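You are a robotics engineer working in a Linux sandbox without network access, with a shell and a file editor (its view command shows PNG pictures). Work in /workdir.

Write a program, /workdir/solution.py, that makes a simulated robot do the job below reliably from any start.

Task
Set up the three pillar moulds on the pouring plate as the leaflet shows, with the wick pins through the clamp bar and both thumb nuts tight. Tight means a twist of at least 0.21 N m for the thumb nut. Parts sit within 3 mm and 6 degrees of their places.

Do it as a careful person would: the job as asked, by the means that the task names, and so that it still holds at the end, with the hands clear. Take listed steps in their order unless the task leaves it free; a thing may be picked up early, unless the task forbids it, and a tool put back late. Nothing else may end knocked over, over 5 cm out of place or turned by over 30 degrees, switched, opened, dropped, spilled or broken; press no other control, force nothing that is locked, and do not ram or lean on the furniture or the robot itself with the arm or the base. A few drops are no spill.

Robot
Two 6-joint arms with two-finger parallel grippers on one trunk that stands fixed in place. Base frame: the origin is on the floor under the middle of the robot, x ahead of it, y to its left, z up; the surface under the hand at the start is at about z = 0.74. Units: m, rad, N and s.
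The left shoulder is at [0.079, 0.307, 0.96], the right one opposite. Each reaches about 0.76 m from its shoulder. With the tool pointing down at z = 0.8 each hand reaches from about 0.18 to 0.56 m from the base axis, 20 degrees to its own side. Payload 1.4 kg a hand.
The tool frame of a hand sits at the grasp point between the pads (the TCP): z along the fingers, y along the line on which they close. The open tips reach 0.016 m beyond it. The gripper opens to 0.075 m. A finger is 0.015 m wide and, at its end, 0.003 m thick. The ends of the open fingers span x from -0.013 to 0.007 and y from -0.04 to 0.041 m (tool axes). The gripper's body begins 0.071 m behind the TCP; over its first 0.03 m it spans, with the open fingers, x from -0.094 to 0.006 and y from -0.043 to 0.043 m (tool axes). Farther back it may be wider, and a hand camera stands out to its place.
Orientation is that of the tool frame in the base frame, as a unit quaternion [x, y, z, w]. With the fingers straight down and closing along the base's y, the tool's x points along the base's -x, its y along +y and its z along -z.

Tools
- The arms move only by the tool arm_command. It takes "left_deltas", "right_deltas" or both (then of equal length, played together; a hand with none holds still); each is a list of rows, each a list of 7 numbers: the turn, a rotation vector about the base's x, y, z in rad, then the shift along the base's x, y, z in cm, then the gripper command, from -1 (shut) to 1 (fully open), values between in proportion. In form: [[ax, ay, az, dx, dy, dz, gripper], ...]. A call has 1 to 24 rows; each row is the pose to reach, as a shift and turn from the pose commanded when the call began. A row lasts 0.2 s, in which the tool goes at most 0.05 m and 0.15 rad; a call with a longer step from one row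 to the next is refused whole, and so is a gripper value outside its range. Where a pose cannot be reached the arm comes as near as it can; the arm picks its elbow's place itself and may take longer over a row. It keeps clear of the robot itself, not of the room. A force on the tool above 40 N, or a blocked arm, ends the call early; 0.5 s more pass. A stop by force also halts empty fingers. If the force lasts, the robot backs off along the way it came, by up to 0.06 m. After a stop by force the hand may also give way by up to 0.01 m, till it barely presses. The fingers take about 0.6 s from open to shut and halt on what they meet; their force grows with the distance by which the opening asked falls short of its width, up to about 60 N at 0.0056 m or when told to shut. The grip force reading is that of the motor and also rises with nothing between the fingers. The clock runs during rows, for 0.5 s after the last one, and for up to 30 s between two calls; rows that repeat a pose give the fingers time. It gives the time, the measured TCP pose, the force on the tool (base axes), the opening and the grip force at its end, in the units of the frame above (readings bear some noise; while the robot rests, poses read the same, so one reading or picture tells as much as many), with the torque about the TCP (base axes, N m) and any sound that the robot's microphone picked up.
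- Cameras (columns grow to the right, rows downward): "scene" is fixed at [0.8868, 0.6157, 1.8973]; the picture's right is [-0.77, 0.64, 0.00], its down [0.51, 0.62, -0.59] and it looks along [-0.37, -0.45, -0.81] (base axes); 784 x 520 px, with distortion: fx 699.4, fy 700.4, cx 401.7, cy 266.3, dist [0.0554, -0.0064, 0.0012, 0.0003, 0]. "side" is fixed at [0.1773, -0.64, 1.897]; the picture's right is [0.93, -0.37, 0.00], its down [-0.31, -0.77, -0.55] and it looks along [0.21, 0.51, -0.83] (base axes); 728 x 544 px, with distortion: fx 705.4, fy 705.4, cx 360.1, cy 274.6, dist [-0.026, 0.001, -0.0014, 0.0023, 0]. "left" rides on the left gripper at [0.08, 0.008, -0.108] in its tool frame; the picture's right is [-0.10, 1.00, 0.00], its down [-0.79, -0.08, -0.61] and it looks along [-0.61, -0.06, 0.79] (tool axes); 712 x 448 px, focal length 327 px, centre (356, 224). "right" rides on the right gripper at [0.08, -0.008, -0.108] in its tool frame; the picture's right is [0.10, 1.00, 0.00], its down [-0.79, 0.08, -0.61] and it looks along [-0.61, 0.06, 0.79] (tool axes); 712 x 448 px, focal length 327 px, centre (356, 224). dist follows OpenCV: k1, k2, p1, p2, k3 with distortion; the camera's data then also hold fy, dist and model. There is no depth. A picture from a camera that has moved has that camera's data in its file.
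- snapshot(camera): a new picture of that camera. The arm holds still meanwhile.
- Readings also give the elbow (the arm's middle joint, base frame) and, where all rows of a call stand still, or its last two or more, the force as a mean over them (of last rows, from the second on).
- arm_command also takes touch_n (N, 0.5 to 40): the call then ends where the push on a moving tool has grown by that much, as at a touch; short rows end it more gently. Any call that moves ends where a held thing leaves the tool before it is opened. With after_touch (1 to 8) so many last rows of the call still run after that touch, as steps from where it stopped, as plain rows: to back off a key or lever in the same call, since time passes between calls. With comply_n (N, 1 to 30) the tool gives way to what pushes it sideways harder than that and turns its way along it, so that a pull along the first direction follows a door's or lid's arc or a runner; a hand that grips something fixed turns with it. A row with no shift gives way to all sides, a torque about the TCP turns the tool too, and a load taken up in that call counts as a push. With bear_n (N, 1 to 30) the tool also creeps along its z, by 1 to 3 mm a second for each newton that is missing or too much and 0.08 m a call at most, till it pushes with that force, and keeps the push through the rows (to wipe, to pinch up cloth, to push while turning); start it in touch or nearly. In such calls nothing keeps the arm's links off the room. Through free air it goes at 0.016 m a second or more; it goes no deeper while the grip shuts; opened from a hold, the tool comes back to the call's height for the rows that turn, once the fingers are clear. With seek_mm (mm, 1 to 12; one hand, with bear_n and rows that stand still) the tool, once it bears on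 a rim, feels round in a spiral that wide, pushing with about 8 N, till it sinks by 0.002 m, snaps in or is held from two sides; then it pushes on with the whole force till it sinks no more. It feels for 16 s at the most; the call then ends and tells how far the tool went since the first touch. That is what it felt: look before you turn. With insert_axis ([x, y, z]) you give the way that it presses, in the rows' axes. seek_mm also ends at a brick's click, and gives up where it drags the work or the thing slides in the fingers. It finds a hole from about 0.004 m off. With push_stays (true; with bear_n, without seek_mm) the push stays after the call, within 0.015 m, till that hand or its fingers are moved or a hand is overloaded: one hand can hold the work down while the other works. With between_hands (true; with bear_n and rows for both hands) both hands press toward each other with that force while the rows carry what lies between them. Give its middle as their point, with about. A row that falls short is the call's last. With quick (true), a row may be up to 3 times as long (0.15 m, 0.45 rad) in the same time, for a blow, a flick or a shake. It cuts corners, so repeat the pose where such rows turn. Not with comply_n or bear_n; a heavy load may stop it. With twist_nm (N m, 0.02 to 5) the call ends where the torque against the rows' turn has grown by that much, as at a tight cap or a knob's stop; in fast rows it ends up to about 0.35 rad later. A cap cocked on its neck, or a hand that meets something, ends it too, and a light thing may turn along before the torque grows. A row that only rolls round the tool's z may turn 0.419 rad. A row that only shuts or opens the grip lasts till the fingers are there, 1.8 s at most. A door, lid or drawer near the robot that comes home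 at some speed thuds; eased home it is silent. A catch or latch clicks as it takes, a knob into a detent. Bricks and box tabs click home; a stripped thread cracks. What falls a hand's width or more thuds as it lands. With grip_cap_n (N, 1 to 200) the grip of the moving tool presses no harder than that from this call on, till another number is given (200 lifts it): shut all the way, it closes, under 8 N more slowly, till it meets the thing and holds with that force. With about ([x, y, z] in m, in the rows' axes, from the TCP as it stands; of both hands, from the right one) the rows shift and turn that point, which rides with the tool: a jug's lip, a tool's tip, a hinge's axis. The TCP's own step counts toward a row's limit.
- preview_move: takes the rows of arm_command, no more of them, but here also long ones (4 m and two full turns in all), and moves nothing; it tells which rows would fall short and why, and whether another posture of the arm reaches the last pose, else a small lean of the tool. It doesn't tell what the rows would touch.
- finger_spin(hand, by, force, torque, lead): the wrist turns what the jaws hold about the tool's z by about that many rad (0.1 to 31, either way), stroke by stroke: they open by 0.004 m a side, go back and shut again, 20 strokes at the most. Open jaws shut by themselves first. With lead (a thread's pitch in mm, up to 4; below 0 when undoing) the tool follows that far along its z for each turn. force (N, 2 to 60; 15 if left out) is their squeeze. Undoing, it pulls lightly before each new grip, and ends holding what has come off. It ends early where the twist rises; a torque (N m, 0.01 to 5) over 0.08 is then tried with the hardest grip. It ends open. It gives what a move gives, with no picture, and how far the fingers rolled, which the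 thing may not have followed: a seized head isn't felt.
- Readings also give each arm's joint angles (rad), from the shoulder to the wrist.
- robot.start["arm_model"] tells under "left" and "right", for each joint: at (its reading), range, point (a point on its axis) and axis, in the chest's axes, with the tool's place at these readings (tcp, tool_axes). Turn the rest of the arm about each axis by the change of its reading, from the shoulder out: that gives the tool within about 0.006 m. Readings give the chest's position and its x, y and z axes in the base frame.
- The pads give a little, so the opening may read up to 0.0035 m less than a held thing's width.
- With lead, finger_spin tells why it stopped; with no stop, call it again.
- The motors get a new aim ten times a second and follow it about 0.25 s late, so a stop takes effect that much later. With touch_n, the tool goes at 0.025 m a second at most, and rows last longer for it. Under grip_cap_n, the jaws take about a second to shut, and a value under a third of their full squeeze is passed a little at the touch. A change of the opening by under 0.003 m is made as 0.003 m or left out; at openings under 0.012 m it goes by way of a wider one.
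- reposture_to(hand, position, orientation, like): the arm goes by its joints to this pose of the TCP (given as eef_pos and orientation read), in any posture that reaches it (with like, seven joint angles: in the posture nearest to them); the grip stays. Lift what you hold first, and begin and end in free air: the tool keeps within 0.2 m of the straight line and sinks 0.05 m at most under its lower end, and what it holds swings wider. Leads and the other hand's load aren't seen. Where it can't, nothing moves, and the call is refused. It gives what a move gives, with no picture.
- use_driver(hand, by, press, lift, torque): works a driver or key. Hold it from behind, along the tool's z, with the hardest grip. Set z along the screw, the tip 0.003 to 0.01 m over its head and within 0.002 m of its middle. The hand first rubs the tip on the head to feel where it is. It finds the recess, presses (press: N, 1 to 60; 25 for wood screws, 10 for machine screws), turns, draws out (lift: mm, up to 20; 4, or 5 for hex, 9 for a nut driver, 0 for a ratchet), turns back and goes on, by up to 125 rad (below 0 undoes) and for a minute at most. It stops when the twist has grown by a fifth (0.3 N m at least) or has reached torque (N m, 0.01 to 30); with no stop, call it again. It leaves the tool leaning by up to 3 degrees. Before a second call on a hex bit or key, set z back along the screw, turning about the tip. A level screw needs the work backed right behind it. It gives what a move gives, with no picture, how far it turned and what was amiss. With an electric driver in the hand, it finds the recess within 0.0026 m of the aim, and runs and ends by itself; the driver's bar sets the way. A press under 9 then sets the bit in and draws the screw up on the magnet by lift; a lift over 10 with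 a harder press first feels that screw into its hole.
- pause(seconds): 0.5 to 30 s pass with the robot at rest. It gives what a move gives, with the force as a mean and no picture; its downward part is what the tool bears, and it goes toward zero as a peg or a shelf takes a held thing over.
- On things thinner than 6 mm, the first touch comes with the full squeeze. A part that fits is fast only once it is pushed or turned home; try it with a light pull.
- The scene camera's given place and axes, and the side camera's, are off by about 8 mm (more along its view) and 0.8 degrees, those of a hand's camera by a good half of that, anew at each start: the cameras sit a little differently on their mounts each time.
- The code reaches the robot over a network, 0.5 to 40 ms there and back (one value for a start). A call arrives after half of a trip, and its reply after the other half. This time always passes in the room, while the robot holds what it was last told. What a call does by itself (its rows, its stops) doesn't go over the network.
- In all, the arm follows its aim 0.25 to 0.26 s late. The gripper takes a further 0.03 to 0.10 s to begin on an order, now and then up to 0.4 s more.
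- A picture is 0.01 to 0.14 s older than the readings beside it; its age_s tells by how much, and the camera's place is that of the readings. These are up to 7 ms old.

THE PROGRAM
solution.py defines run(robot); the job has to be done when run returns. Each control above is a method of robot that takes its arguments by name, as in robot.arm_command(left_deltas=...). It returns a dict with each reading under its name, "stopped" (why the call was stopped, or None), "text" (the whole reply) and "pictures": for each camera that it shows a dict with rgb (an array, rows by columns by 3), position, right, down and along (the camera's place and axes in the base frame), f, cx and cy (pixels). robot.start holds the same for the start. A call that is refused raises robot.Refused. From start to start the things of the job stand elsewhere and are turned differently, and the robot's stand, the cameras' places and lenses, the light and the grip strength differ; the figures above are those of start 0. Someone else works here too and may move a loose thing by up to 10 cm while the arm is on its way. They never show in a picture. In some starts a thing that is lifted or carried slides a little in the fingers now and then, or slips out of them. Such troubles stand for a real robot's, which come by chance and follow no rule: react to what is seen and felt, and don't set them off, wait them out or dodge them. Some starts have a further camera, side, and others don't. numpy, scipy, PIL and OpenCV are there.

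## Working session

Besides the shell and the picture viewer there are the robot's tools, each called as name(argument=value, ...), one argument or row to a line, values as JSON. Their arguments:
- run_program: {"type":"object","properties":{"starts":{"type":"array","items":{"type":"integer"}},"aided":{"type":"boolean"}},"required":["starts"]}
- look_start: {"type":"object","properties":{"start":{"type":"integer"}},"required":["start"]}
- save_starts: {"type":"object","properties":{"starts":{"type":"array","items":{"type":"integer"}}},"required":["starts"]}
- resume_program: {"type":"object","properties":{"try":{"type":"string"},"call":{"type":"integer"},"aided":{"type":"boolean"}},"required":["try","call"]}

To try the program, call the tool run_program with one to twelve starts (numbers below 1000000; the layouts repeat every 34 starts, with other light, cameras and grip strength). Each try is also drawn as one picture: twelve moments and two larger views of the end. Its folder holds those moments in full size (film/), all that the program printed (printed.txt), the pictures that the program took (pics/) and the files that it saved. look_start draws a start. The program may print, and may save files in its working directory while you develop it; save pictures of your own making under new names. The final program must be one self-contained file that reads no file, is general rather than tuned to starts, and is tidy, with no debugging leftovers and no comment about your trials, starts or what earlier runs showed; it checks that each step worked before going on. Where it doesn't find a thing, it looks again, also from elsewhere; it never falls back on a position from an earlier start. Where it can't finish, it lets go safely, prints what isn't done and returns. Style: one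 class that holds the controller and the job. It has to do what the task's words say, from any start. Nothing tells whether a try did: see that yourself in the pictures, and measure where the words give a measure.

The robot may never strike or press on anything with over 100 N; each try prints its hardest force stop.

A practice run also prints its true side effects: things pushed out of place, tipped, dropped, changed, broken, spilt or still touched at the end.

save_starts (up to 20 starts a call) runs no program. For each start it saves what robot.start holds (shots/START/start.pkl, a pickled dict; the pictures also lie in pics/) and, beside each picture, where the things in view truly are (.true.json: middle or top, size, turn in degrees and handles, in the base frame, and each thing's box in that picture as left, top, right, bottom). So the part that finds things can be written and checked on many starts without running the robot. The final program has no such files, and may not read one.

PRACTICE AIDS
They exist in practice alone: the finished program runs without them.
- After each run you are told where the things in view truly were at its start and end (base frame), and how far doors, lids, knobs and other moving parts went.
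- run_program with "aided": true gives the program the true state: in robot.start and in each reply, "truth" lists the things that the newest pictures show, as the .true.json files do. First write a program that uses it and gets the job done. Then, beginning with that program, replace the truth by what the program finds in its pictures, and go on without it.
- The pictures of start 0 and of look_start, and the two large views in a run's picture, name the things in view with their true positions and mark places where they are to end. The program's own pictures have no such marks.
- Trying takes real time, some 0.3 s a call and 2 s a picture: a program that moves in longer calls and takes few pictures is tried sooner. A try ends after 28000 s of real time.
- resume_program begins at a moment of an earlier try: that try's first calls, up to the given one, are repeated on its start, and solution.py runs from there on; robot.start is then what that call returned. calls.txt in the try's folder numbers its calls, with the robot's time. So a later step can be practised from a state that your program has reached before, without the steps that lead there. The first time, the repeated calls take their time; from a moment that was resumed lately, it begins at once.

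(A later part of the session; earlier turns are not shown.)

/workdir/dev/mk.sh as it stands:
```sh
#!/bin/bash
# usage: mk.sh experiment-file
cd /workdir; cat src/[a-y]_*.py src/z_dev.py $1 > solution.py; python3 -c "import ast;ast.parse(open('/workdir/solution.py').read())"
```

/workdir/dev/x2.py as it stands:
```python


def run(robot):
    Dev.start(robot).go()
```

run_program(
  starts=[123,62,39,200,201,202],
  aided=true,
)

```text
start 123: the program ran to its end; ended at 101 s after 35 calls; force stops 0; side effects: none; picture: runs/058_start123/film.png
truly, at the start (base frame, m): pouring plate middle [0.455, 0.129, 0.822], turned -89.0 degrees; hexagon seal middle [0.391, 0.358, 0.761], turned -89.0 degrees; wick pin middle [0.49, 0.45, 0.805], turned -89.0 degrees; hexagon mould tube middle [0.3, -0.104, 0.793], turned -89.0 degrees; round seal middle [0.291, 0.356, 0.761], turned -89.0 degrees; wick pin middle [0.39, 0.448, 0.805], turned -89.0 degrees; round mould tube middle [0.5, -0.1, 0.793], turned -89.0 degrees; square seal middle [0.491, 0.36, 0.761], turned -89.0 degrees; wick pin middle [0.29, 0.446, 0.805], turned -89.0 degrees; square mould tube middle [0.4, -0.102, 0.793], turned -89.0 degrees; clamp bar middle [0.305, 0.126, 0.757], turned -89.0 degrees; nylon collar middle [0.301, -0.194, 0.755], turned -89.0 degrees; nylon collar middle [0.366, -0.193, 0.755], turned -89.0 degrees; thumb nut middle [0.436, -0.191, 0.758], turned -89.0 degrees; thumb nut middle [0.506, -0.19, 0.758], turned -89.0 degrees; lavender pane middle [0.553, 0.62, 0.807], turned -90.0 degrees
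truly, at the end (base frame, m): pouring plate middle [0.455, 0.129, 0.822], turned -89.0 degrees; hexagon seal middle [0.391, 0.358, 0.761], turned -89.0 degrees; wick pin middle [0.49, 0.45, 0.805], turned -89.0 degrees; hexagon mould tube middle [0.3, -0.104, 0.793], turned -89.0 degrees; round seal middle [0.291, 0.356, 0.761], turned -89.0 degrees; wick pin middle [0.39, 0.448, 0.805], turned -89.0 degrees; round mould tube middle [0.5, -0.1, 0.793], turned -89.0 degrees; square seal middle [0.491, 0.36, 0.761], turned -89.0 degrees; wick pin middle [0.29, 0.446, 0.805], turned -89.0 degrees; square mould tube middle [0.4, -0.102, 0.793], turned -89.0 degrees; clamp bar middle [0.305, 0.126, 0.757], turned -89.0 degrees; nylon collar middle [0.301, -0.194, 0.755], turned -89.0 degrees; nylon collar middle [0.366, -0.193, 0.755], turned -89.0 degrees; thumb nut middle [0.436, -0.191, 0.758], turned -89.0 degrees; thumb nut middle [0.506, -0.19, 0.758], turned -89.0 degrees; lavender pane middle [0.553, 0.62, 0.807], turned -90.0 degrees

start 62: the program ran to its end; ended at 120 s after 44 calls; force stops 0; side effects: none; picture: runs/058_start62/film.png
truly, at the start (base frame, m): pouring plate middle [0.508, 0.08, 0.822], turned -90.0 degrees; hexagon seal middle [0.448, 0.31, 0.761], turned -90.0 degrees; wick pin middle [0.548, 0.4, 0.805], turned -90.0 degrees; hexagon mould tube middle [0.348, -0.15, 0.793], turned -90.0 degrees; round seal middle [0.348, 0.31, 0.761], turned -90.0 degrees; wick pin middle [0.448, 0.4, 0.805], turned -90.0 degrees; round mould tube middle [0.548, -0.15, 0.793], turned -90.0 degrees; square seal middle [0.548, 0.31, 0.761], turned -90.0 degrees; wick pin middle [0.348, 0.4, 0.805], turned -90.0 degrees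; square mould tube middle [0.448, -0.15, 0.793], turned -90.0 degrees; clamp bar middle [0.358, 0.08, 0.757], turned -90.0 degrees; nylon collar middle [0.348, -0.24, 0.755], turned -90.0 degrees; nylon collar middle [0.413, -0.24, 0.755], turned -90.0 degrees; thumb nut middle [0.483, -0.24, 0.758], turned -90.0 degrees; thumb nut middle [0.553, -0.24, 0.758], turned -90.0 degrees; pillar mould work board middle [0.448, 0.08, 0.745], turned -90.0 degrees
truly, at the end (base frame, m): pouring plate middle [0.508, 0.08, 0.822], turned -90.0 degrees; hexagon seal middle [0.448, 0.31, 0.761], turned -90.0 degrees; wick pin middle [0.548, 0.4, 0.805], turned -90.0 degrees; hexagon mould tube middle [0.348, -0.15, 0.793], turned -90.0 degrees; round seal middle [0.348, 0.31, 0.761], turned -90.0 degrees; wick pin middle [0.448, 0.4, 0.805], turned -90.0 degrees; round mould tube middle [0.548, -0.15, 0.793], turned -90.0 degrees; square seal middle [0.548, 0.31, 0.761], turned -90.0 degrees; wick pin middle [0.348, 0.4, 0.805], turned -90.0 degrees; square mould tube middle [0.448, -0.15, 0.793], turned -90.0 degrees; clamp bar middle [0.358, 0.08, 0.757], turned -90.0 degrees; nylon collar middle [0.348, -0.24, 0.755], turned -90.0 degrees; nylon collar middle [0.413, -0.24, 0.755], turned -90.0 degrees; thumb nut middle [0.483, -0.24, 0.758], turned -90.0 degrees; thumb nut middle [0.553, -0.24, 0.758], turned -90.0 degrees; lavender pane middle [0.603, 0.57, 0.807], turned -90.0 degrees

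start 39: the program ran to its end; ended at 82 s after 27 calls; force stops 0; side effects: none; picture: runs/058_start39/film.png
truly, at the start (base frame, m): pouring plate middle [0.56, 0.182, 0.822], turned -91.0 degrees; hexagon seal middle [0.503, 0.413, 0.761], turned -91.0 degrees; wick pin middle [0.604, 0.502, 0.805], turned -91.0 degrees; hexagon mould tube middle [0.397, -0.045, 0.793], turned -91.0 degrees; round seal middle [0.403, 0.415, 0.761], turned -91.0 degrees; wick pin middle [0.504, 0.503, 0.805], turned -91.0 degrees; round mould tube middle [0.597, -0.048, 0.793], turned -91.0 degrees; square seal middle [0.603, 0.412, 0.761], turned -91.0 degrees; wick pin middle [0.404, 0.505, 0.805], turned -91.0 degrees; square mould tube middle [0.497, -0.047, 0.793], turned -91.0 degrees; clamp bar middle [0.41, 0.184, 0.757], turned -91.0 degrees; nylon collar middle [0.395, -0.135, 0.755], turned -91.0 degrees; nylon collar middle [0.46, -0.136, 0.755], turned -91.0 degrees; thumb nut middle [0.53, -0.137, 0.758], turned -91.0 degrees; thumb nut middle [0.6, -0.138, 0.758], turned -91.0 degrees; pillar mould work board middle [0.5, 0.183, 0.745], turned -91.0 degrees
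truly, at the end (base frame, m): pouring plate middle [0.56, 0.182, 0.822], turned -91.0 degrees; hexagon seal middle [0.503, 0.413, 0.761], turned -91.0 degrees; wick pin middle [0.604, 0.502, 0.805], turned -91.0 degrees; hexagon mould tube middle [0.397, -0.045, 0.793], turned -91.0 degrees; round seal middle [0.403, 0.415, 0.761], turned -91.0 degrees; wick pin middle [0.504, 0.503, 0.805], turned -91.0 degrees; round mould tube middle [0.597, -0.048, 0.793], turned -91.0 degrees; square seal middle [0.603, 0.412, 0.761], turned -91.0 degrees; wick pin middle [0.404, 0.505, 0.805], turned -91.0 degrees; square mould tube middle [0.497, -0.047, 0.793], turned -91.0 degrees; clamp bar middle [0.41, 0.184, 0.757], turned -91.0 degrees; nylon collar middle [0.395, -0.135, 0.755], turned -91.0 degrees; nylon collar middle [0.46, -0.136, 0.755], turned -91.0 degrees; thumb nut middle [0.53, -0.137, 0.758], turned -91.0 degrees; thumb nut middle [0.6, -0.138, 0.758], turned -91.0 degrees

start 200: the program ran to its end; ended at 81 s after 26 calls; force stops 0; side effects: none; picture: runs/058_start200/film.png
truly, at the start (base frame, m): pouring plate middle [0.413, 0.254, 0.822], turned -91.0 degrees; hexagon seal middle [0.359, 0.485, 0.761], turned -91.0 degrees; wick pin middle [0.461, 0.573, 0.805], turned -91.0 degrees; hexagon mould tube middle [0.247, 0.028, 0.793], turned -91.0 degrees; round seal middle [0.259, 0.488, 0.761], turned -91.0 degrees; wick pin middle [0.361, 0.575, 0.805], turned -91.0 degrees; round mould tube middle [0.447, 0.023, 0.793], turned -91.0 degrees; square seal middle [0.459, 0.483, 0.761], turned -91.0 degrees; wick pin middle [0.261, 0.578, 0.805], turned -91.0 degrees; square mould tube middle [0.347, 0.025,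 0.793], turned -91.0 degrees; clamp bar middle [0.263, 0.258, 0.757], turned -91.0 degrees; nylon collar middle [0.244, -0.062, 0.755], turned -91.0 degrees; nylon collar middle [0.309, -0.064, 0.755], turned -91.0 degrees; thumb nut middle [0.379, -0.065, 0.758], turned -91.0 degrees; thumb nut middle [0.449, -0.067, 0.758], turned -91.0 degrees; pillar mould work board middle [0.353, 0.255, 0.745], turned -91.0 degrees
truly, at the end (base frame, m): pouring plate middle [0.413, 0.254, 0.822], turned -91.0 degrees; hexagon seal middle [0.359, 0.485, 0.761], turned -91.0 degrees; wick pin middle [0.461, 0.573, 0.805], turned -91.0 degrees; hexagon mould tube middle [0.247, 0.028, 0.793], turned -91.0 degrees; round seal middle [0.259, 0.488, 0.761], turned -91.0 degrees; wick pin middle [0.361, 0.575, 0.805], turned -91.0 degrees; round mould tube middle [0.447, 0.023, 0.793], turned -91.0 degrees; square seal middle [0.459, 0.483, 0.761], turned -91.0 degrees; wick pin middle [0.261, 0.578, 0.805], turned -91.0 degrees; square mould tube middle [0.347, 0.025, 0.793], turned -91.0 degrees; clamp bar middle [0.263, 0.258, 0.757], turned -91.0 degrees; nylon collar middle [0.244, -0.062, 0.755], turned -91.0 degrees; nylon collar middle [0.309, -0.064, 0.755], turned -91.0 degrees; thumb nut middle [0.379, -0.065, 0.758], turned -91.0 degrees; thumb nut middle [0.449, -0.067, 0.758], turned -91.0 degrees; pillar mould work board middle [0.353, 0.255, 0.745], turned -91.0 degrees

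start 201: the program ran to its end; ended at 108 s after 36 calls; force stops 0; side effects: none; picture: runs/058_start201/film.png
truly, at the start (base frame, m): pouring plate middle [0.458, 0.18, 0.822], turned -90.0 degrees; hexagon seal middle [0.398, 0.41, 0.761], turned -90.0 degrees; wick pin middle [0.498, 0.5, 0.805], turned -90.0 degrees; hexagon mould tube middle [0.298, -0.05, 0.793], turned -90.0 degrees; round seal middle [0.298, 0.41, 0.761], turned -90.0 degrees; wick pin middle [0.398, 0.5, 0.805], turned -90.0 degrees; round mould tube middle [0.498, -0.05, 0.793], turned -90.0 degrees; square seal middle [0.498, 0.41, 0.761], turned -90.0 degrees; wick pin middle [0.298, 0.5, 0.805], turned -90.0 degrees; square mould tube middle [0.398, -0.05, 0.793], turned -90.0 degrees; clamp bar middle [0.308, 0.18, 0.757], turned -90.0 degrees; nylon collar middle [0.298, -0.14, 0.755], turned -90.0 degrees; nylon collar middle [0.363, -0.14, 0.755], turned -90.0 degrees; thumb nut middle [0.433, -0.14, 0.758], turned -90.0 degrees; thumb nut middle [0.503, -0.14, 0.758], turned -90.0 degrees; pillar mould work board middle [0.398, 0.18, 0.745], turned -90.0 degrees
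truly, at the end (base frame, m): pouring plate middle [0.458, 0.18, 0.822], turned -90.0 degrees; hexagon seal middle [0.398, 0.41, 0.761], turned -90.0 degrees; wick pin middle [0.498, 0.5, 0.805], turned -90.0 degrees; hexagon mould tube middle [0.298, -0.05, 0.793], turned -90.0 degrees; round seal middle [0.298, 0.41, 0.761], turned -90.0 degrees; wick pin middle [0.398, 0.5, 0.805], turned -90.0 degrees; round mould tube middle [0.498, -0.05, 0.793], turned -90.0 degrees; square seal middle [0.498, 0.41, 0.761], turned -90.0 degrees; wick pin middle [0.298, 0.5, 0.805], turned -90.0 degrees; square mould tube middle [0.398, -0.05, 0.793], turned -90.0 degrees; clamp bar middle [0.308, 0.18, 0.757], turned -90.0 degrees; nylon collar middle [0.298, -0.14, 0.755], turned -90.0 degrees; nylon collar middle [0.363, -0.14, 0.755], turned -90.0 degrees; thumb nut middle [0.433, -0.14, 0.758], turned -90.0 degrees; thumb nut middle [0.503, -0.14, 0.758], turned -90.0 degrees; pillar mould work board middle [0.398, 0.18, 0.745], turned -90.0 degrees

start 202: the program ran to its end; ended at 102 s after 37 calls; force stops 0; side effects: none; picture: runs/058_start202/film.png
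truly, at the start (base frame, m): pouring plate middle [0.508, 0.28, 0.822], turned -90.0 degrees; hexagon seal middle [0.448, 0.51, 0.761], turned -90.0 degrees; wick pin middle [0.548, 0.6, 0.805], turned -90.0 degrees; hexagon mould tube middle [0.348, 0.05, 0.793], turned -90.0 degrees; round seal middle [0.348, 0.51, 0.761], turned -90.0 degrees; wick pin middle [0.448, 0.6, 0.805], turned -90.0 degrees; round mould tube middle [0.548, 0.05, 0.793], turned -90.0 degrees; square seal middle [0.548, 0.51, 0.761], turned -90.0 degrees; wick pin middle [0.348, 0.6, 0.805], turned -90.0 degrees; square mould tube middle [0.448, 0.05, 0.793], turned -90.0 degrees; clamp bar middle [0.358, 0.28, 0.757], turned -90.0 degrees; nylon collar middle [0.348, -0.04, 0.755], turned -90.0 degrees; nylon collar middle [0.413, -0.04, 0.755], turned -90.0 degrees; thumb nut middle [0.483, -0.04, 0.758], turned -90.0 degrees; thumb nut middle [0.553, -0.04, 0.758], turned -90.0 degrees; pillar mould work board middle [0.448, 0.28, 0.745], turned -90.0 degrees
truly, at the end (base frame, m): pouring plate middle [0.508, 0.28, 0.822], turned -90.0 degrees; hexagon seal middle [0.448, 0.51, 0.761], turned -90.0 degrees; wick pin middle [0.548, 0.6, 0.805], turned -90.0 degrees; hexagon mould tube middle [0.348, 0.05, 0.793], turned -90.0 degrees; round seal middle [0.348, 0.51, 0.761], turned -90.0 degrees; wick pin middle [0.448, 0.6, 0.805], turned -90.0 degrees; round mould tube middle [0.548, 0.05, 0.793], turned -90.0 degrees; square seal middle [0.548, 0.51, 0.761], turned -90.0 degrees; wick pin middle [0.348, 0.6, 0.805], turned -90.0 degrees; square mould tube middle [0.448, 0.05, 0.793], turned -90.0 degrees; clamp bar middle [0.358, 0.28, 0.757], turned -90.0 degrees; nylon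 collar middle [0.348, -0.04, 0.755], turned -90.0 degrees; nylon collar middle [0.413, -0.04, 0.755], turned -90.0 degrees; thumb nut middle [0.483, -0.04, 0.758], turned -90.0 degrees; thumb nut middle [0.553, -0.04, 0.758], turned -90.0 degrees; pillar mould work board middle [0.448, 0.28, 0.745], turned -90.0 degrees
```

```bash
cd /workdir; for k in 123 62 39 200 201 202; do echo "== $k"; grep -h "THINGS\|confirmed\|refuted\|FORGET\|UNAL\|fallen \[(\|CHECK" runs/058_start$k/log.txt | cut -c1-620 | sed "s/'//g; s/\.0,/,/g"; done
```

```text
== 123
  fallen [(round tube, 0.52, [-35, -57, 42.0], 0)] 16
  FORGET round tube [411. 164. 751.] 0.23292050960394553
  refuted round tube 0
  fallen [(thumb nut, 0.61, [318, -40, 7.0], 0)] 32
  confirmed thumb nut 0
CHECKPOINT stage 1 call 34 t=93.6 cpu=35 clock=22:48:29
THINGS [(clamp bar, 294, 129, np.float64(1.09)), (collar, 293, -191, 1.0), (collar, 358, -189, 1.0), (hexagon seal, 377, 362, np.float64(1.05)), (hexagon tube, 290, -101, 1.0), (plate, 444, 133, 1.0), (round seal, 277, 359, 1.0), (round tube, 490, -96, np.float64(1.08)), (square seal, 478, 364, 1.0), (square tube, 390, -99, np.float64(1.04)), (thumb nut, 428, -188, np.float64(0.98)), (thumb nut, 497, -186, np.float64(0.98)), (wick pin, 275, 449, 1.0), (wick pin, 375, 452, np.float64(1.04)), (wick pin, 476, 455, np.float64(1.
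== 62
  fallen [(round tube, 0.51, [-24, -56, 43.0], 0), (hexagon tube, 0.51, [-83, -55, 43.0], 0)] 13
  FORGET round tube [452. 102. 751.] 0.33025175716619065
  refuted round tube 0
  refuted hexagon tube 0
  fallen [(round tube, 0.55, [-18, -79, 43.0], 0)] 19
  refuted round tube 0
  fallen [(thumb nut, 0.58, [334, -51, 7.0], 0)] 36
  confirmed thumb nut 0
CHECKPOINT stage 1 call 43 t=114.1 cpu=38 clock=22:48:49
THINGS [(clamp bar, 322, 64, np.float64(1.07)), (collar, 310, -256, 1.0), (collar, 375, -257, 1.0), (hexagon seal, 413, 294, np.float64(1.02)), (hexagon tube, 311, -165, np.float64(1.02)), (plate, 472, 63, 1.0), (round seal, 313, 295, np.float64(1.01)), (round tube, 511, -167, np.float64(0.98)), (square seal, 513, 293, np.float64(0.99)), (square tube, 411, -166, np.float64(1.02)), (thumb nut, 445, -257, np.float64(0.95)), (thumb nut, 516, -257, np.float64(1.0)), (wick pin, 314, 384, 1.0), (wick pin, 414, 384, np.float64(1.04)), (
== 39
  fallen [(thumb nut, 0.64, [320, -21, 7.0], 0)] 27
  confirmed thumb nut 0
CHECKPOINT stage 1 call 25 t=74.7 cpu=28 clock=22:48:13
THINGS [(clamp bar, 403, 185, np.float64(1.08)), (collar, 391, -135, np.float64(1.02)), (collar, 456, -136, np.float64(1.04)), (hexagon seal, 495, 415, np.float64(1.03)), (hexagon tube, 391, -45, np.float64(1.03)), (plate, 553, 184, 1.0), (round seal, 395, 416, 1.0), (round tube, 592, -47, np.float64(1.05)), (square seal, 595, 413, 1.0), (square tube, 491, -46, np.float64(1.04)), (thumb nut, 526, -137, np.float64(0.98)), (thumb nut, 596, -137, 1.0), (wick pin, 396, 505, 1.0), (wick pin, 496, 505, np.float64(1.04)), (wick pin, 59
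== 200
  fallen [(round tube, 0.54, [-10, -75, 43.0], 0)] 16
  FORGET round tube [332. 265. 751.] 0.3503385284268873
  refuted round tube 0
CHECKPOINT stage 1 call 25 t=76.5 cpu=27 clock=22:48:24
THINGS [(clamp bar, 256, 259, np.float64(1.09)), (collar, 239, -62, np.float64(1.02)), (collar, 304, -63, np.float64(1.0)), (hexagon seal, 350, 487, np.float64(0.99)), (hexagon tube, 241, 29, np.float64(1.01)), (plate, 405, 256, 1.0), (round seal, 250, 489, 1.0), (round tube, 441, 25, np.float64(1.05)), (square seal, 450, 485, np.float64(1.0)), (square tube, 341, 27, np.float64(1.06)), (thumb nut, 374, -64, np.float64(1.03)), (thumb nut, 444, -65, np.float64(1.02)), (wick pin, 252, 579, 1.0), (wick pin, 352, 577, 1.0), (wick pin
== 201
  fallen [(hexagon tube, 0.56, [234, -154, 43.0], 0)] 15
  confirmed hexagon tube 0
  fallen [(round tube, 0.56, [228, 45, 43.0], 0)] 28
  confirmed round tube 0
CHECKPOINT stage 1 call 34 t=100.4 cpu=30 clock=22:48:39
THINGS [(clamp bar, 299, 175, np.float64(1.05)), (collar, 289, -145, np.float64(1.0)), (collar, 354, -145, np.float64(1.0)), (hexagon seal, 390, 405, np.float64(0.98)), (hexagon tube, 289, -55, np.float64(1.01)), (plate, 449, 175, 1.0), (round seal, 290, 405, 1.0), (round tube, 489, -55, np.float64(1.04)), (square seal, 489, 405, np.float64(0.95)), (square tube, 389, -55, np.float64(1.06)), (thumb nut, 424, -146, 1.0), (thumb nut, 493, -145, 1.0), (wick pin, 290, 494, 1.0), (wick pin, 390, 494, np.float64(1.03)), (wick pin, 489.
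== 202
  fallen [(hexagon seal, 0.55, [-229, -69, 10.0], 0)] 15
  confirmed hexagon seal 0
  fallen [(thumb nut, 0.57, [321, -14, 8.0], 0)] 20
  confirmed thumb nut 0
  fallen [(square seal, 0.54, [-231, 31, 10.0], 0)] 26
  confirmed square seal 0
CHECKPOINT stage 1 call 36 t=97.9 cpu=29 clock=22:48:27
THINGS [(clamp bar, 365, 279, np.float64(1.06)), (collar, 354, -41, 1.0), (collar, 419, -41, 1.0), (hexagon seal, 455, 509, np.float64(0.93)), (hexagon tube, 354, 49, np.float64(1.04)), (plate, 515, 279, 1.0), (round seal, 355, 510, np.float64(1.0)), (round tube, 555, 49, np.float64(1.04)), (square seal, 554, 509, np.float64(0.94)), (square tube, 454, 49, np.float64(1.06)), (thumb nut, 490, -41, np.float64(1.04)), (thumb nut, 560, -41, np.float64(1.0)), (wick pin, 355, 599, 1.0), (wick pin, 454, 599, 1.0), (wick pin, 554, 598.
```

```bash
cd /workdir; dev/mk.sh dev/x2.py; rm -rf runs/03* runs/040* runs/041*
```

```text
(no output)
```

run_program(
  starts=[126,127,128,129,130,131,132,133,134,135,136,137],
  aided=true,
)

```text
start 126: the program ran to its end; ended at 1069 s after 640 calls; force stops 0; side effects: none; picture: runs/059_start126/film.png
truly, at the start (base frame, m): pouring plate middle [0.515, 0.151, 0.822], turned -91.0 degrees; hexagon seal middle [0.461, 0.382, 0.761], turned -91.0 degrees; wick pin middle [0.563, 0.47, 0.805], turned -91.0 degrees; hexagon mould tube middle [0.349, -0.075, 0.793], turned -91.0 degrees; round seal middle [0.361, 0.385, 0.761], turned -91.0 degrees; wick pin middle [0.463, 0.472, 0.805], turned -91.0 degrees; round mould tube middle [0.549, -0.08, 0.793], turned -91.0 degrees; square seal middle [0.561, 0.38, 0.761], turned -91.0 degrees; wick pin middle [0.363, 0.475, 0.805], turned -91.0 degrees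; square mould tube middle [0.449, -0.077, 0.793], turned -91.0 degrees; clamp bar middle [0.365, 0.155, 0.757], turned -91.0 degrees; nylon collar middle [0.347, -0.165, 0.755], turned -91.0 degrees; nylon collar middle [0.412, -0.166, 0.755], turned -91.0 degrees; thumb nut middle [0.482, -0.168, 0.758], turned -91.0 degrees; thumb nut middle [0.552, -0.17, 0.758], turned -91.0 degrees; pillar mould work board middle [0.455, 0.153, 0.745], turned -91.0 degrees
truly, at the end (base frame, m): pouring plate middle [0.514, 0.151, 0.822], turned -92.0 degrees; hexagon seal middle [0.517, 0.23, 0.773], turned -152.0 degrees; wick pin middle [0.511, 0.073, 0.829], turned -145.0 degrees; hexagon mould tube middle [0.517, 0.23, 0.817], turned -92.0 degrees; round seal middle [0.514, 0.151, 0.773], turned 150.0 degrees; wick pin middle [0.514, 0.151, 0.829], turned -131.0 degrees; round mould tube middle [0.514, 0.151, 0.817], turned -82.0 degrees; square seal middle [0.512, 0.073, 0.773], turned -93.0 degrees; wick pin middle [0.517, 0.23, 0.829], turned -175.0 degrees; square mould tube middle [0.512, 0.073, 0.817], turned -93.0 degrees; clamp bar middle [0.514, 0.151, 0.866], turned -92.0 degrees; nylon collar middle [0.519, 0.28, 0.877], turned -32.0 degrees; nylon collar middle [0.511, 0.021, 0.876], turned -72.0 degrees; thumb nut middle [0.519, 0.281, 0.889], turned -16.0 degrees; thumb nut middle [0.51, 0.021, 0.888], turned -84.0 degrees

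start 127: the program ran to its end; ended at 988 s after 584 calls; force stops 0; side effects: none; picture: runs/059_start127/film.png
truly, at the start (base frame, m): pouring plate middle [0.414, 0.231, 0.822], turned -91.0 degrees; hexagon seal middle [0.357, 0.461, 0.761], turned -91.0 degrees; wick pin middle [0.458, 0.55, 0.805], turned -91.0 degrees; hexagon mould tube middle [0.252, 0.003, 0.793], turned -91.0 degrees; round seal middle [0.257, 0.463, 0.761], turned -91.0 degrees; wick pin middle [0.358, 0.551, 0.805], turned -91.0 degrees; round mould tube middle [0.452, 0.0, 0.793], turned -91.0 degrees; square seal middle [0.457, 0.46, 0.761], turned -91.0 degrees; wick pin middle [0.258, 0.553, 0.805], turned -91.0 degrees; square mould tube middle [0.352, 0.001, 0.793], turned -91.0 degrees; clamp bar middle [0.264, 0.232, 0.757], turned -91.0 degrees; nylon collar middle [0.251, -0.087, 0.755], turned -91.0 degrees; nylon collar middle [0.316, -0.088, 0.755], turned -91.0 degrees; thumb nut middle [0.386, -0.089, 0.758], turned -91.0 degrees; thumb nut middle [0.456, -0.09, 0.758], turned -91.0 degrees; pillar mould work board middle [0.354, 0.231, 0.745], turned -91.0 degrees
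truly, at the end (base frame, m): pouring plate middle [0.414, 0.231, 0.822], turned -91.0 degrees; hexagon seal middle [0.415, 0.309, 0.773], turned -151.0 degrees; wick pin middle [0.413, 0.153, 0.829], turned 177.0 degrees; hexagon mould tube middle [0.415, 0.309, 0.817], turned -91.0 degrees; round seal middle [0.413, 0.23, 0.773], turned -89.0 degrees; wick pin middle [0.413, 0.23, 0.829], turned -140.0 degrees; round mould tube middle [0.414, 0.23, 0.817], turned -108.0 degrees; square seal middle [0.413, 0.153, 0.773], turned -90.0 degrees; wick pin middle [0.416, 0.309, 0.829], turned -170.0 degrees; square mould tube middle [0.414, 0.153, 0.817], turned 179.0 degrees; clamp bar middle [0.415, 0.231, 0.866], turned -91.0 degrees; nylon collar middle [0.416, 0.36, 0.876], turned 64.0 degrees; nylon collar middle [0.413, 0.101, 0.876], turned -61.0 degrees; thumb nut middle [0.415, 0.361, 0.888], turned -28.0 degrees; thumb nut middle [0.413, 0.101, 0.888], turned -82.0 degrees; pillar mould work board middle [0.354, 0.232, 0.745], turned -91.0 degrees

start 128: the program ran to its end; ended at 1052 s after 629 calls; force stops 0; side effects: none; picture: runs/059_start128/film.png
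truly, at the start (base frame, m): pouring plate middle [0.511, 0.182, 0.822], turned -90.0 degrees; hexagon seal middle [0.451, 0.412, 0.761], turned -90.0 degrees; wick pin middle [0.551, 0.502, 0.805], turned -90.0 degrees; hexagon mould tube middle [0.351, -0.048, 0.793], turned -90.0 degrees; round seal middle [0.351, 0.412, 0.761], turned -90.0 degrees; wick pin middle [0.451, 0.502, 0.805], turned -90.0 degrees; round mould tube middle [0.551, -0.048, 0.793], turned -90.0 degrees; square seal middle [0.551, 0.412, 0.761], turned -90.0 degrees; wick pin middle [0.351, 0.502, 0.805], turned -90.0 degrees; square mould tube middle [0.451, -0.048, 0.793], turned -90.0 degrees; clamp bar middle [0.368, 0.23, 0.757], turned 59.0 degrees; nylon collar middle [0.351, -0.138, 0.755], turned -90.0 degrees; nylon collar middle [0.416, -0.138, 0.755], turned -90.0 degrees; thumb nut middle [0.486, -0.138, 0.758], turned -90.0 degrees; thumb nut middle [0.556, -0.138, 0.758], turned -90.0 degrees; pillar mould work board middle [0.451, 0.182, 0.745], turned -90.0 degrees
truly, at the end (base frame, m): pouring plate middle [0.511, 0.182, 0.822], turned -90.0 degrees; hexagon seal middle [0.512, 0.261, 0.773], turned -90.0 degrees; wick pin middle [0.511, 0.104, 0.829], turned -140.0 degrees; hexagon mould tube middle [0.512, 0.261, 0.817], turned -91.0 degrees; round seal middle [0.511, 0.182, 0.773], turned 170.0 degrees; wick pin middle [0.51, 0.182, 0.829], turned -131.0 degrees; round mould tube middle [0.51, 0.182, 0.817], turned -59.0 degrees; square seal middle [0.511, 0.104, 0.773], turned -91.0 degrees; wick pin middle [0.511, 0.261, 0.829], turned 132.0 degrees; square mould tube middle [0.511, 0.104, 0.817], turned -91.0 degrees; clamp bar middle [0.511, 0.183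, 0.866], turned -90.0 degrees; nylon collar middle [0.512, 0.312, 0.876], turned -38.0 degrees; nylon collar middle [0.511, 0.053, 0.876], turned -62.0 degrees; thumb nut middle [0.511, 0.312, 0.888], turned -50.0 degrees; thumb nut middle [0.51, 0.052, 0.888], turned -47.0 degrees; pillar mould work board middle [0.451, 0.182, 0.745], turned -90.0 degrees
TROUBLE 66 the hexagon seal is not where it was

start 129: the program ran to its end; ended at 1102 s after 635 calls; force stops 0; side effects: none; picture: runs/059_start129/film.png
truly, at the start (base frame, m): pouring plate middle [0.466, 0.055, 0.822], turned -91.0 degrees; hexagon seal middle [0.411, 0.286, 0.761], turned -91.0 degrees; wick pin middle [0.513, 0.374, 0.805], turned -91.0 degrees; hexagon mould tube middle [0.302, -0.172, 0.793], turned -91.0 degrees; round seal middle [0.311, 0.288, 0.761], turned -91.0 degrees; wick pin middle [0.413, 0.376, 0.805], turned -91.0 degrees; round mould tube middle [0.501, -0.176, 0.793], turned -91.0 degrees; square seal middle [0.511, 0.284, 0.761], turned -91.0 degrees; wick pin middle [0.313, 0.378, 0.805], turned -91.0 degrees; square mould tube middle [0.401, -0.174, 0.793], turned -91.0 degrees; clamp bar middle [0.339, 0.055, 0.757], turned -106.0 degrees; nylon collar middle [0.3, -0.262, 0.755], turned -91.0 degrees; nylon collar middle [0.365, -0.263, 0.755], turned -91.0 degrees; thumb nut middle [0.435, -0.264, 0.758], turned -91.0 degrees; thumb nut middle [0.505, -0.266, 0.758], turned -91.0 degrees; lavender pane middle [0.553, 0.57, 0.807], turned -90.0 degrees
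truly, at the end (base frame, m): pouring plate middle [0.466, 0.056, 0.822], turned -91.0 degrees; hexagon seal middle [0.468, 0.134, 0.773], turned -151.0 degrees; wick pin middle [0.464, -0.021, 0.829], turned -133.0 degrees; hexagon mould tube middle [0.468, 0.134, 0.817], turned -93.0 degrees; round seal middle [0.466, 0.056, 0.773], turned 169.0 degrees; wick pin middle [0.466, 0.056, 0.829], turned -145.0 degrees; round mould tube middle [0.466, 0.056, 0.817], turned -63.0 degrees; square seal middle [0.464, -0.022, 0.773], turned -91.0 degrees; wick pin middle [0.467, 0.134, 0.829], turned 150.0 degrees; square mould tube middle [0.464, -0.022, 0.817], turned -92.0 degrees; clamp bar middle [0.466, 0.056, 0.866], turned -91.0 degrees; nylon collar middle [0.469, 0.185, 0.876], turned -28.0 degrees; nylon collar middle [0.463, -0.074, 0.876], turned -78.0 degrees; thumb nut middle [0.469, 0.186, 0.888], turned -56.0 degrees; thumb nut middle [0.463, -0.074, 0.888], turned -45.0 degrees; lavender pane middle [0.553, 0.57, 0.807], turned -90.0 degrees

start 130: the program ran to its end; ended at 1145 s after 646 calls; force stops 0; side effects: none; picture: runs/059_start130/film.png
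truly, at the start (base frame, m): pouring plate middle [0.508, 0.08, 0.822], turned -90.0 degrees; hexagon seal middle [0.448, 0.31, 0.761], turned -90.0 degrees; wick pin middle [0.548, 0.4, 0.805], turned -90.0 degrees; hexagon mould tube middle [0.348, -0.15, 0.793], turned -90.0 degrees; round seal middle [0.348, 0.31, 0.761], turned -90.0 degrees; wick pin middle [0.448, 0.4, 0.805], turned -90.0 degrees; round mould tube middle [0.548, -0.15, 0.793], turned -90.0 degrees; square seal middle [0.548, 0.31, 0.761], turned -90.0 degrees; wick pin middle [0.348, 0.4, 0.805], turned -90.0 degrees; square mould tube middle [0.448, -0.15, 0.793], turned -90.0 degrees; clamp bar middle [0.358, 0.08, 0.757], turned -90.0 degrees; nylon collar middle [0.348, -0.24, 0.755], turned -90.0 degrees; nylon collar middle [0.413, -0.24, 0.755], turned -90.0 degrees; thumb nut middle [0.483, -0.24, 0.758], turned -90.0 degrees; thumb nut middle [0.553, -0.24, 0.758], turned -90.0 degrees; lavender pane middle [0.603, 0.57, 0.807], turned -90.0 degrees
truly, at the end (base frame, m): pouring plate middle [0.508, 0.08, 0.822], turned -90.0 degrees; hexagon seal middle [0.508, 0.158, 0.773], turned -151.0 degrees; wick pin middle [0.508, 0.002, 0.829], turned -131.0 degrees; hexagon mould tube middle [0.508, 0.159, 0.817], turned -152.0 degrees; round seal middle [0.508, 0.081, 0.773], turned -133.0 degrees; wick pin middle [0.508, 0.081, 0.829], turned -140.0 degrees; round mould tube middle [0.508, 0.081, 0.817], turned -92.0 degrees; square seal middle [0.508, 0.002, 0.773], turned -91.0 degrees; wick pin middle [0.508, 0.158, 0.829], turned -155.0 degrees; square mould tube middle [0.508, 0.002, 0.817], turned -91.0 degrees; clamp bar middle [0.508, 0.08, 0.866], turned -90.0 degrees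; nylon collar middle [0.508, 0.21, 0.877], turned -56.0 degrees; nylon collar middle [0.507, -0.05, 0.876], turned -78.0 degrees; thumb nut middle [0.509, 0.21, 0.889], turned -3.0 degrees; thumb nut middle [0.508, -0.05, 0.888], turned -81.0 degrees; lavender pane middle [0.603, 0.57, 0.807], turned -90.0 degrees

start 131: the program ran to its end; ended at 1021 s after 594 calls; force stops 0; side effects: none; picture: runs/059_start131/film.png
truly, at the start (base frame, m): pouring plate middle [0.411, 0.192, 0.822], turned -91.0 degrees; hexagon seal middle [0.356, 0.423, 0.761], turned -91.0 degrees; wick pin middle [0.458, 0.511, 0.805], turned -91.0 degrees; hexagon mould tube middle [0.246, -0.034, 0.793], turned -91.0 degrees; round seal middle [0.256, 0.426, 0.761], turned -91.0 degrees; wick pin middle [0.358, 0.513, 0.805], turned -91.0 degrees; round mould tube middle [0.446, -0.039, 0.793], turned -91.0 degrees; square seal middle [0.456, 0.421, 0.761], turned -91.0 degrees; wick pin middle [0.258, 0.516, 0.805], turned -91.0 degrees; square mould tube middle [0.346, -0.036, 0.793], turned -91.0 degrees; clamp bar middle [0.261, 0.196, 0.757], turned -91.0 degrees; nylon collar middle [0.244, -0.124, 0.755], turned -91.0 degrees; nylon collar middle [0.309, -0.126, 0.755], turned -91.0 degrees; thumb nut middle [0.379, -0.127, 0.758], turned -91.0 degrees; thumb nut middle [0.449, -0.129, 0.758], turned -91.0 degrees; pillar mould work board middle [0.351, 0.194, 0.745], turned -91.0 degrees
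truly, at the end (base frame, m): pouring plate middle [0.411, 0.193, 0.822], turned -91.0 degrees; hexagon seal middle [0.412, 0.271, 0.773], turned -151.0 degrees; wick pin middle [0.41, 0.115, 0.829], turned -12.0 degrees; hexagon mould tube middle [0.412, 0.271, 0.817], turned -92.0 degrees; round seal middle [0.411, 0.193, 0.773], turned -143.0 degrees; wick pin middle [0.411, 0.193, 0.829], turned -146.0 degrees; round mould tube middle [0.411, 0.192, 0.817], turned -67.0 degrees; square seal middle [0.409, 0.115, 0.773], turned -91.0 degrees; wick pin middle [0.413, 0.271, 0.829], turned -171.0 degrees; square mould tube middle [0.409, 0.115, 0.817], turned -92.0 degrees; clamp bar middle [0.411, 0.192, 0.866], turned -92.0 degrees; nylon collar middle [0.415, 0.322, 0.876], turned 12.0 degrees; nylon collar middle [0.408, 0.063, 0.876], turned -69.0 degrees; thumb nut middle [0.414, 0.323, 0.888], turned -39.0 degrees; thumb nut middle [0.408, 0.063, 0.888], turned -82.0 degrees; pillar mould work board middle [0.351, 0.194, 0.745], turned -91.0 degrees

start 132: the program ran to its end; ended at 984 s after 572 calls; force stops 0; side effects: none; picture: runs/059_start132/film.png
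truly, at the start (base frame, m): pouring plate middle [0.413, 0.254, 0.822], turned -91.0 degrees; hexagon seal middle [0.359, 0.485, 0.761], turned -91.0 degrees; wick pin middle [0.461, 0.573, 0.805], turned -91.0 degrees; hexagon mould tube middle [0.247, 0.028, 0.793], turned -91.0 degrees; round seal middle [0.259, 0.488, 0.761], turned -91.0 degrees; wick pin middle [0.361, 0.575, 0.805], turned -91.0 degrees; round mould tube middle [0.447, 0.023, 0.793], turned -91.0 degrees; square seal middle [0.459, 0.483, 0.761], turned -91.0 degrees; wick pin middle [0.261, 0.578, 0.805], turned -91.0 degrees; square mould tube middle [0.347, 0.025, 0.793], turned -91.0 degrees; clamp bar middle [0.263, 0.258, 0.757], turned -91.0 degrees; nylon collar middle [0.244, -0.062, 0.755], turned -91.0 degrees; nylon collar middle [0.309, -0.064, 0.755], turned -91.0 degrees; thumb nut middle [0.379, -0.065, 0.758], turned -91.0 degrees; thumb nut middle [0.449, -0.067, 0.758], turned -91.0 degrees; pillar mould work board middle [0.353, 0.255, 0.745], turned -91.0 degrees
truly, at the end (base frame, m): pouring plate middle [0.412, 0.254, 0.822], turned -92.0 degrees; hexagon seal middle [0.414, 0.332, 0.773], turned -152.0 degrees; wick pin middle [0.409, 0.176, 0.829], turned -99.0 degrees; hexagon mould tube middle [0.414, 0.332, 0.817], turned -93.0 degrees; round seal middle [0.411, 0.255, 0.773], turned -113.0 degrees; wick pin middle [0.412, 0.255, 0.829], turned -148.0 degrees; round mould tube middle [0.411, 0.255, 0.817], turned -54.0 degrees; square seal middle [0.409, 0.176, 0.773], turned -92.0 degrees; wick pin middle [0.414, 0.332, 0.829], turned -173.0 degrees; square mould tube middle [0.409, 0.176, 0.817], turned -92.0 degrees; clamp bar middle [0.413, 0.255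, 0.866], turned -92.0 degrees; nylon collar middle [0.417, 0.384, 0.876], turned 46.0 degrees; nylon collar middle [0.408, 0.125, 0.876], turned -93.0 degrees; thumb nut middle [0.416, 0.384, 0.888], turned -37.0 degrees; thumb nut middle [0.408, 0.124, 0.888], turned -77.0 degrees; pillar mould work board middle [0.353, 0.255, 0.745], turned -91.0 degrees

start 133: the program ran to its end; ended at 1022 s after 583 calls; force stops 0; side effects: none; picture: runs/059_start133/film.png
truly, at the start (base frame, m): pouring plate middle [0.458, 0.18, 0.822], turned -90.0 degrees; hexagon seal middle [0.398, 0.41, 0.761], turned -90.0 degrees; wick pin middle [0.498, 0.5, 0.805], turned -90.0 degrees; hexagon mould tube middle [0.298, -0.05, 0.793], turned -90.0 degrees; round seal middle [0.298, 0.41, 0.761], turned -90.0 degrees; wick pin middle [0.398, 0.5, 0.805], turned -90.0 degrees; round mould tube middle [0.498, -0.05, 0.793], turned -90.0 degrees; square seal middle [0.498, 0.41, 0.761], turned -90.0 degrees; wick pin middle [0.298, 0.5, 0.805], turned -90.0 degrees; square mould tube middle [0.398, -0.05, 0.793], turned -90.0 degrees; clamp bar middle [0.308, 0.18, 0.757], turned -90.0 degrees; nylon collar middle [0.298, -0.14, 0.755], turned -90.0 degrees; nylon collar middle [0.363, -0.14, 0.755], turned -90.0 degrees; thumb nut middle [0.433, -0.14, 0.758], turned -90.0 degrees; thumb nut middle [0.503, -0.14, 0.758], turned -90.0 degrees; pillar mould work board middle [0.398, 0.18, 0.745], turned -90.0 degrees
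truly, at the end (base frame, m): pouring plate middle [0.458, 0.181, 0.822], turned -90.0 degrees; hexagon seal middle [0.458, 0.259, 0.773], turned -150.0 degrees; wick pin middle [0.457, 0.103, 0.829], turned -64.0 degrees; hexagon mould tube middle [0.458, 0.259, 0.817], turned -151.0 degrees; round seal middle [0.457, 0.18, 0.773], turned -141.0 degrees; wick pin middle [0.457, 0.18, 0.829], turned -108.0 degrees; round mould tube middle [0.458, 0.181, 0.817], turned -66.0 degrees; square seal middle [0.457, 0.103, 0.773], turned -91.0 degrees; wick pin middle [0.458, 0.259, 0.829], turned -161.0 degrees; square mould tube middle [0.458, 0.103, 0.817], turned -91.0 degrees; clamp bar middle [0.458, 0.181, 0.866], turned -90.0 degrees; nylon collar middle [0.459, 0.31, 0.876], turned -69.0 degrees; nylon collar middle [0.456, 0.05, 0.876], turned -49.0 degrees; thumb nut middle [0.459, 0.311, 0.888], turned -53.0 degrees; thumb nut middle [0.457, 0.051, 0.888], turned -53.0 degrees; pillar mould work board middle [0.398, 0.18, 0.745], turned -90.0 degrees

start 134: the program ran to its end; ended at 1082 s after 674 calls; force stops 0; side effects: none; picture: runs/059_start134/film.png
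truly, at the start (base frame, m): pouring plate middle [0.508, 0.28, 0.822], turned -90.0 degrees; hexagon seal middle [0.448, 0.51, 0.761], turned -90.0 degrees; wick pin middle [0.548, 0.6, 0.805], turned -90.0 degrees; hexagon mould tube middle [0.348, 0.05, 0.793], turned -90.0 degrees; round seal middle [0.348, 0.51, 0.761], turned -90.0 degrees; wick pin middle [0.448, 0.6, 0.805], turned -90.0 degrees; round mould tube middle [0.548, 0.05, 0.793], turned -90.0 degrees; square seal middle [0.548, 0.51, 0.761], turned -90.0 degrees; wick pin middle [0.348, 0.6, 0.805], turned -90.0 degrees; square mould tube middle [0.448, 0.05, 0.793], turned -90.0 degrees; clamp bar middle [0.358, 0.28, 0.757], turned -90.0 degrees; nylon collar middle [0.348, -0.04, 0.755], turned -90.0 degrees; nylon collar middle [0.413, -0.04, 0.755], turned -90.0 degrees; thumb nut middle [0.483, -0.04, 0.758], turned -90.0 degrees; thumb nut middle [0.553, -0.04, 0.758], turned -90.0 degrees; pillar mould work board middle [0.448, 0.28, 0.745], turned -90.0 degrees
truly, at the end (base frame, m): pouring plate middle [0.498, 0.28, 0.822], turned -90.0 degrees; hexagon seal middle [0.498, 0.358, 0.773], turned -90.0 degrees; wick pin middle [0.498, 0.203, 0.829], turned -134.0 degrees; hexagon mould tube middle [0.498, 0.358, 0.817], turned -31.0 degrees; round seal middle [0.497, 0.281, 0.773], turned -48.0 degrees; wick pin middle [0.497, 0.281, 0.829], turned -130.0 degrees; round mould tube middle [0.497, 0.281, 0.817], turned -58.0 degrees; square seal middle [0.498, 0.203, 0.773], turned -90.0 degrees; wick pin middle [0.498, 0.358, 0.829], turned -180.0 degrees; square mould tube middle [0.498, 0.203, 0.817], turned -91.0 degrees; clamp bar middle [0.498, 0.281, 0.866], turned -90.0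 degrees; nylon collar middle [0.498, 0.409, 0.876], turned -26.0 degrees; nylon collar middle [0.498, 0.151, 0.876], turned -58.0 degrees; thumb nut middle [0.497, 0.41, 0.888], turned -38.0 degrees; thumb nut middle [0.498, 0.15, 0.888], turned -66.0 degrees; pillar mould work board middle [0.448, 0.28, 0.745], turned -90.0 degrees
TROUBLE 45 the round seal is not where it was
TROUBLE 210 the hexagon tube does not get over its wick pin
TROUBLE 219 the hexagon tube has to be taken anew

start 135: the program ran to its end; ended at 1065 s after 624 calls; force stops 0; side effects: none; picture: runs/059_start135/film.png
truly, at the start (base frame, m): pouring plate middle [0.464, 0.23, 0.822], turned -91.0 degrees; hexagon seal middle [0.409, 0.461, 0.761], turned -91.0 degrees; wick pin middle [0.511, 0.549, 0.805], turned -91.0 degrees; hexagon mould tube middle [0.3, 0.003, 0.793], turned -91.0 degrees; round seal middle [0.309, 0.463, 0.761], turned -91.0 degrees; wick pin middle [0.411, 0.551, 0.805], turned -91.0 degrees; round mould tube middle [0.5, -0.001, 0.793], turned -91.0 degrees; square seal middle [0.509, 0.459, 0.761], turned -91.0 degrees; wick pin middle [0.311, 0.553, 0.805], turned -91.0 degrees; square mould tube middle [0.4, 0.001, 0.793], turned -91.0 degrees; clamp bar middle [0.314, 0.233, 0.757], turned -91.0 degrees; nylon collar middle [0.298, -0.087, 0.755], turned -91.0 degrees; nylon collar middle [0.363, -0.088, 0.755], turned -91.0 degrees; thumb nut middle [0.433, -0.09, 0.758], turned -91.0 degrees; thumb nut middle [0.503, -0.091, 0.758], turned -91.0 degrees; pillar mould work board middle [0.404, 0.231, 0.745], turned -91.0 degrees
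truly, at the end (base frame, m): pouring plate middle [0.464, 0.23, 0.822], turned -91.0 degrees; hexagon seal middle [0.466, 0.309, 0.773], turned -151.0 degrees; wick pin middle [0.462, 0.152, 0.829], turned -141.0 degrees; hexagon mould tube middle [0.466, 0.309, 0.817], turned 27.0 degrees; round seal middle [0.463, 0.23, 0.773], turned -141.0 degrees; wick pin middle [0.463, 0.229, 0.829], turned 144.0 degrees; round mould tube middle [0.463, 0.23, 0.817], turned -67.0 degrees; square seal middle [0.462, 0.152, 0.773], turned -92.0 degrees; wick pin middle [0.465, 0.308, 0.829], turned -170.0 degrees; square mould tube middle [0.462, 0.152, 0.817], turned 177.0 degrees; clamp bar middle [0.464, 0.231, 0.866], turned -91.0 degrees; nylon collar middle [0.468, 0.359, 0.877], turned -3.0 degrees; nylon collar middle [0.461, 0.1, 0.876], turned -72.0 degrees; thumb nut middle [0.467, 0.36, 0.889], turned 4.0 degrees; thumb nut middle [0.461, 0.1, 0.888], turned -87.0 degrees; pillar mould work board middle [0.404, 0.231, 0.745], turned -91.0 degrees
TROUBLE 350 the thumb nut is not where it was

start 136: the program ran to its end; ended at 1221 s after 693 calls; force stops 0; side effects: none; picture: runs/059_start136/film.png
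truly, at the start (base frame, m): pouring plate middle [0.514, 0.046, 0.822], turned -89.0 degrees; hexagon seal middle [0.45, 0.274, 0.761], turned -89.0 degrees; wick pin middle [0.548, 0.366, 0.805], turned -89.0 degrees; hexagon mould tube middle [0.359, -0.187, 0.793], turned -89.0 degrees; round seal middle [0.35, 0.272, 0.761], turned -89.0 degrees; wick pin middle [0.448, 0.364, 0.805], turned -89.0 degrees; round mould tube middle [0.559, -0.184, 0.793], turned -89.0 degrees; square seal middle [0.55, 0.276, 0.761], turned -89.0 degrees; wick pin middle [0.348, 0.362, 0.805], turned -89.0 degrees; square mould tube middle [0.459, -0.186, 0.793], turned -89.0 degrees; clamp bar middle [0.371, 0.065, 0.757], turned -98.0 degrees; nylon collar middle [0.36, -0.277, 0.755], turned -89.0 degrees; nylon collar middle [0.425, -0.276, 0.755], turned -89.0 degrees; thumb nut middle [0.495, -0.275, 0.758], turned -89.0 degrees; thumb nut middle [0.565, -0.274, 0.758], turned -89.0 degrees; pillar mould work board middle [0.454, 0.044, 0.745], turned -89.0 degrees
truly, at the end (base frame, m): pouring plate middle [0.514, 0.045, 0.822], turned -89.0 degrees; hexagon seal middle [0.512, 0.123, 0.773], turned -89.0 degrees; wick pin middle [0.516, -0.033, 0.829], turned -134.0 degrees; hexagon mould tube middle [0.512, 0.123, 0.817], turned 30.0 degrees; round seal middle [0.515, 0.045, 0.773], turned -86.0 degrees; wick pin middle [0.514, 0.045, 0.829], turned -132.0 degrees; round mould tube middle [0.514, 0.044, 0.817], turned -89.0 degrees; square seal middle [0.516, -0.033, 0.773], turned -89.0 degrees; wick pin middle [0.513, 0.123, 0.829], turned -142.0 degrees; square mould tube middle [0.516, -0.033, 0.817], turned -90.0 degrees; clamp bar middle [0.515, 0.045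, 0.866], turned -89.0 degrees; nylon collar middle [0.513, 0.175, 0.876], turned -44.0 degrees; nylon collar middle [0.517, -0.084, 0.876], turned -70.0 degrees; thumb nut middle [0.512, 0.175, 0.888], turned -44.0 degrees; thumb nut middle [0.517, -0.085, 0.888], turned -54.0 degrees; lavender pane middle [0.603, 0.57, 0.807], turned -90.0 degrees
TROUBLE 66 the round seal is not where it was

start 137: the program ran to its end; ended at 1038 s after 618 calls; force stops 0; side effects: none; picture: runs/059_start137/film.png
truly, at the start (base frame, m): pouring plate middle [0.558, 0.18, 0.822], turned -90.0 degrees; hexagon seal middle [0.498, 0.41, 0.761], turned -90.0 degrees; wick pin middle [0.598, 0.5, 0.805], turned -90.0 degrees; hexagon mould tube middle [0.398, -0.05, 0.793], turned -90.0 degrees; round seal middle [0.398, 0.41, 0.761], turned -90.0 degrees; wick pin middle [0.498, 0.5, 0.805], turned -90.0 degrees; round mould tube middle [0.598, -0.05, 0.793], turned -90.0 degrees; square seal middle [0.598, 0.41, 0.761], turned -90.0 degrees; wick pin middle [0.398, 0.5, 0.805], turned -90.0 degrees; square mould tube middle [0.498, -0.05, 0.793], turned -90.0 degrees; clamp bar middle [0.408, 0.18, 0.757], turned -90.0 degrees; nylon collar middle [0.398, -0.14, 0.755], turned -90.0 degrees; nylon collar middle [0.463, -0.14, 0.755], turned -90.0 degrees; thumb nut middle [0.533, -0.14, 0.758], turned -90.0 degrees; thumb nut middle [0.603, -0.14, 0.758], turned -90.0 degrees; pillar mould work board middle [0.498, 0.18, 0.745], turned -90.0 degrees
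truly, at the end (base frame, m): pouring plate middle [0.52, 0.18, 0.822], turned -90.0 degrees; hexagon seal middle [0.52, 0.258, 0.773], turned -90.0 degrees; wick pin middle [0.52, 0.102, 0.829], turned -138.0 degrees; hexagon mould tube middle [0.52, 0.258, 0.817], turned -91.0 degrees; round seal middle [0.52, 0.18, 0.773], turned -44.0 degrees; wick pin middle [0.519, 0.18, 0.829], turned -124.0 degrees; round mould tube middle [0.52, 0.181, 0.817], turned -74.0 degrees; square seal middle [0.521, 0.101, 0.773], turned -90.0 degrees; wick pin middle [0.52, 0.258, 0.829], turned 140.0 degrees; square mould tube middle [0.521, 0.101, 0.817], turned -90.0 degrees; clamp bar middle [0.52, 0.18, 0.866], turned 90.0 degrees; nylon collar middle [0.52, 0.309, 0.876], turned -43.0 degrees; nylon collar middle [0.522, 0.05, 0.876], turned -68.0 degrees; thumb nut middle [0.52, 0.31, 0.888], turned -78.0 degrees; thumb nut middle [0.521, 0.05, 0.888], turned -27.0 degrees
```

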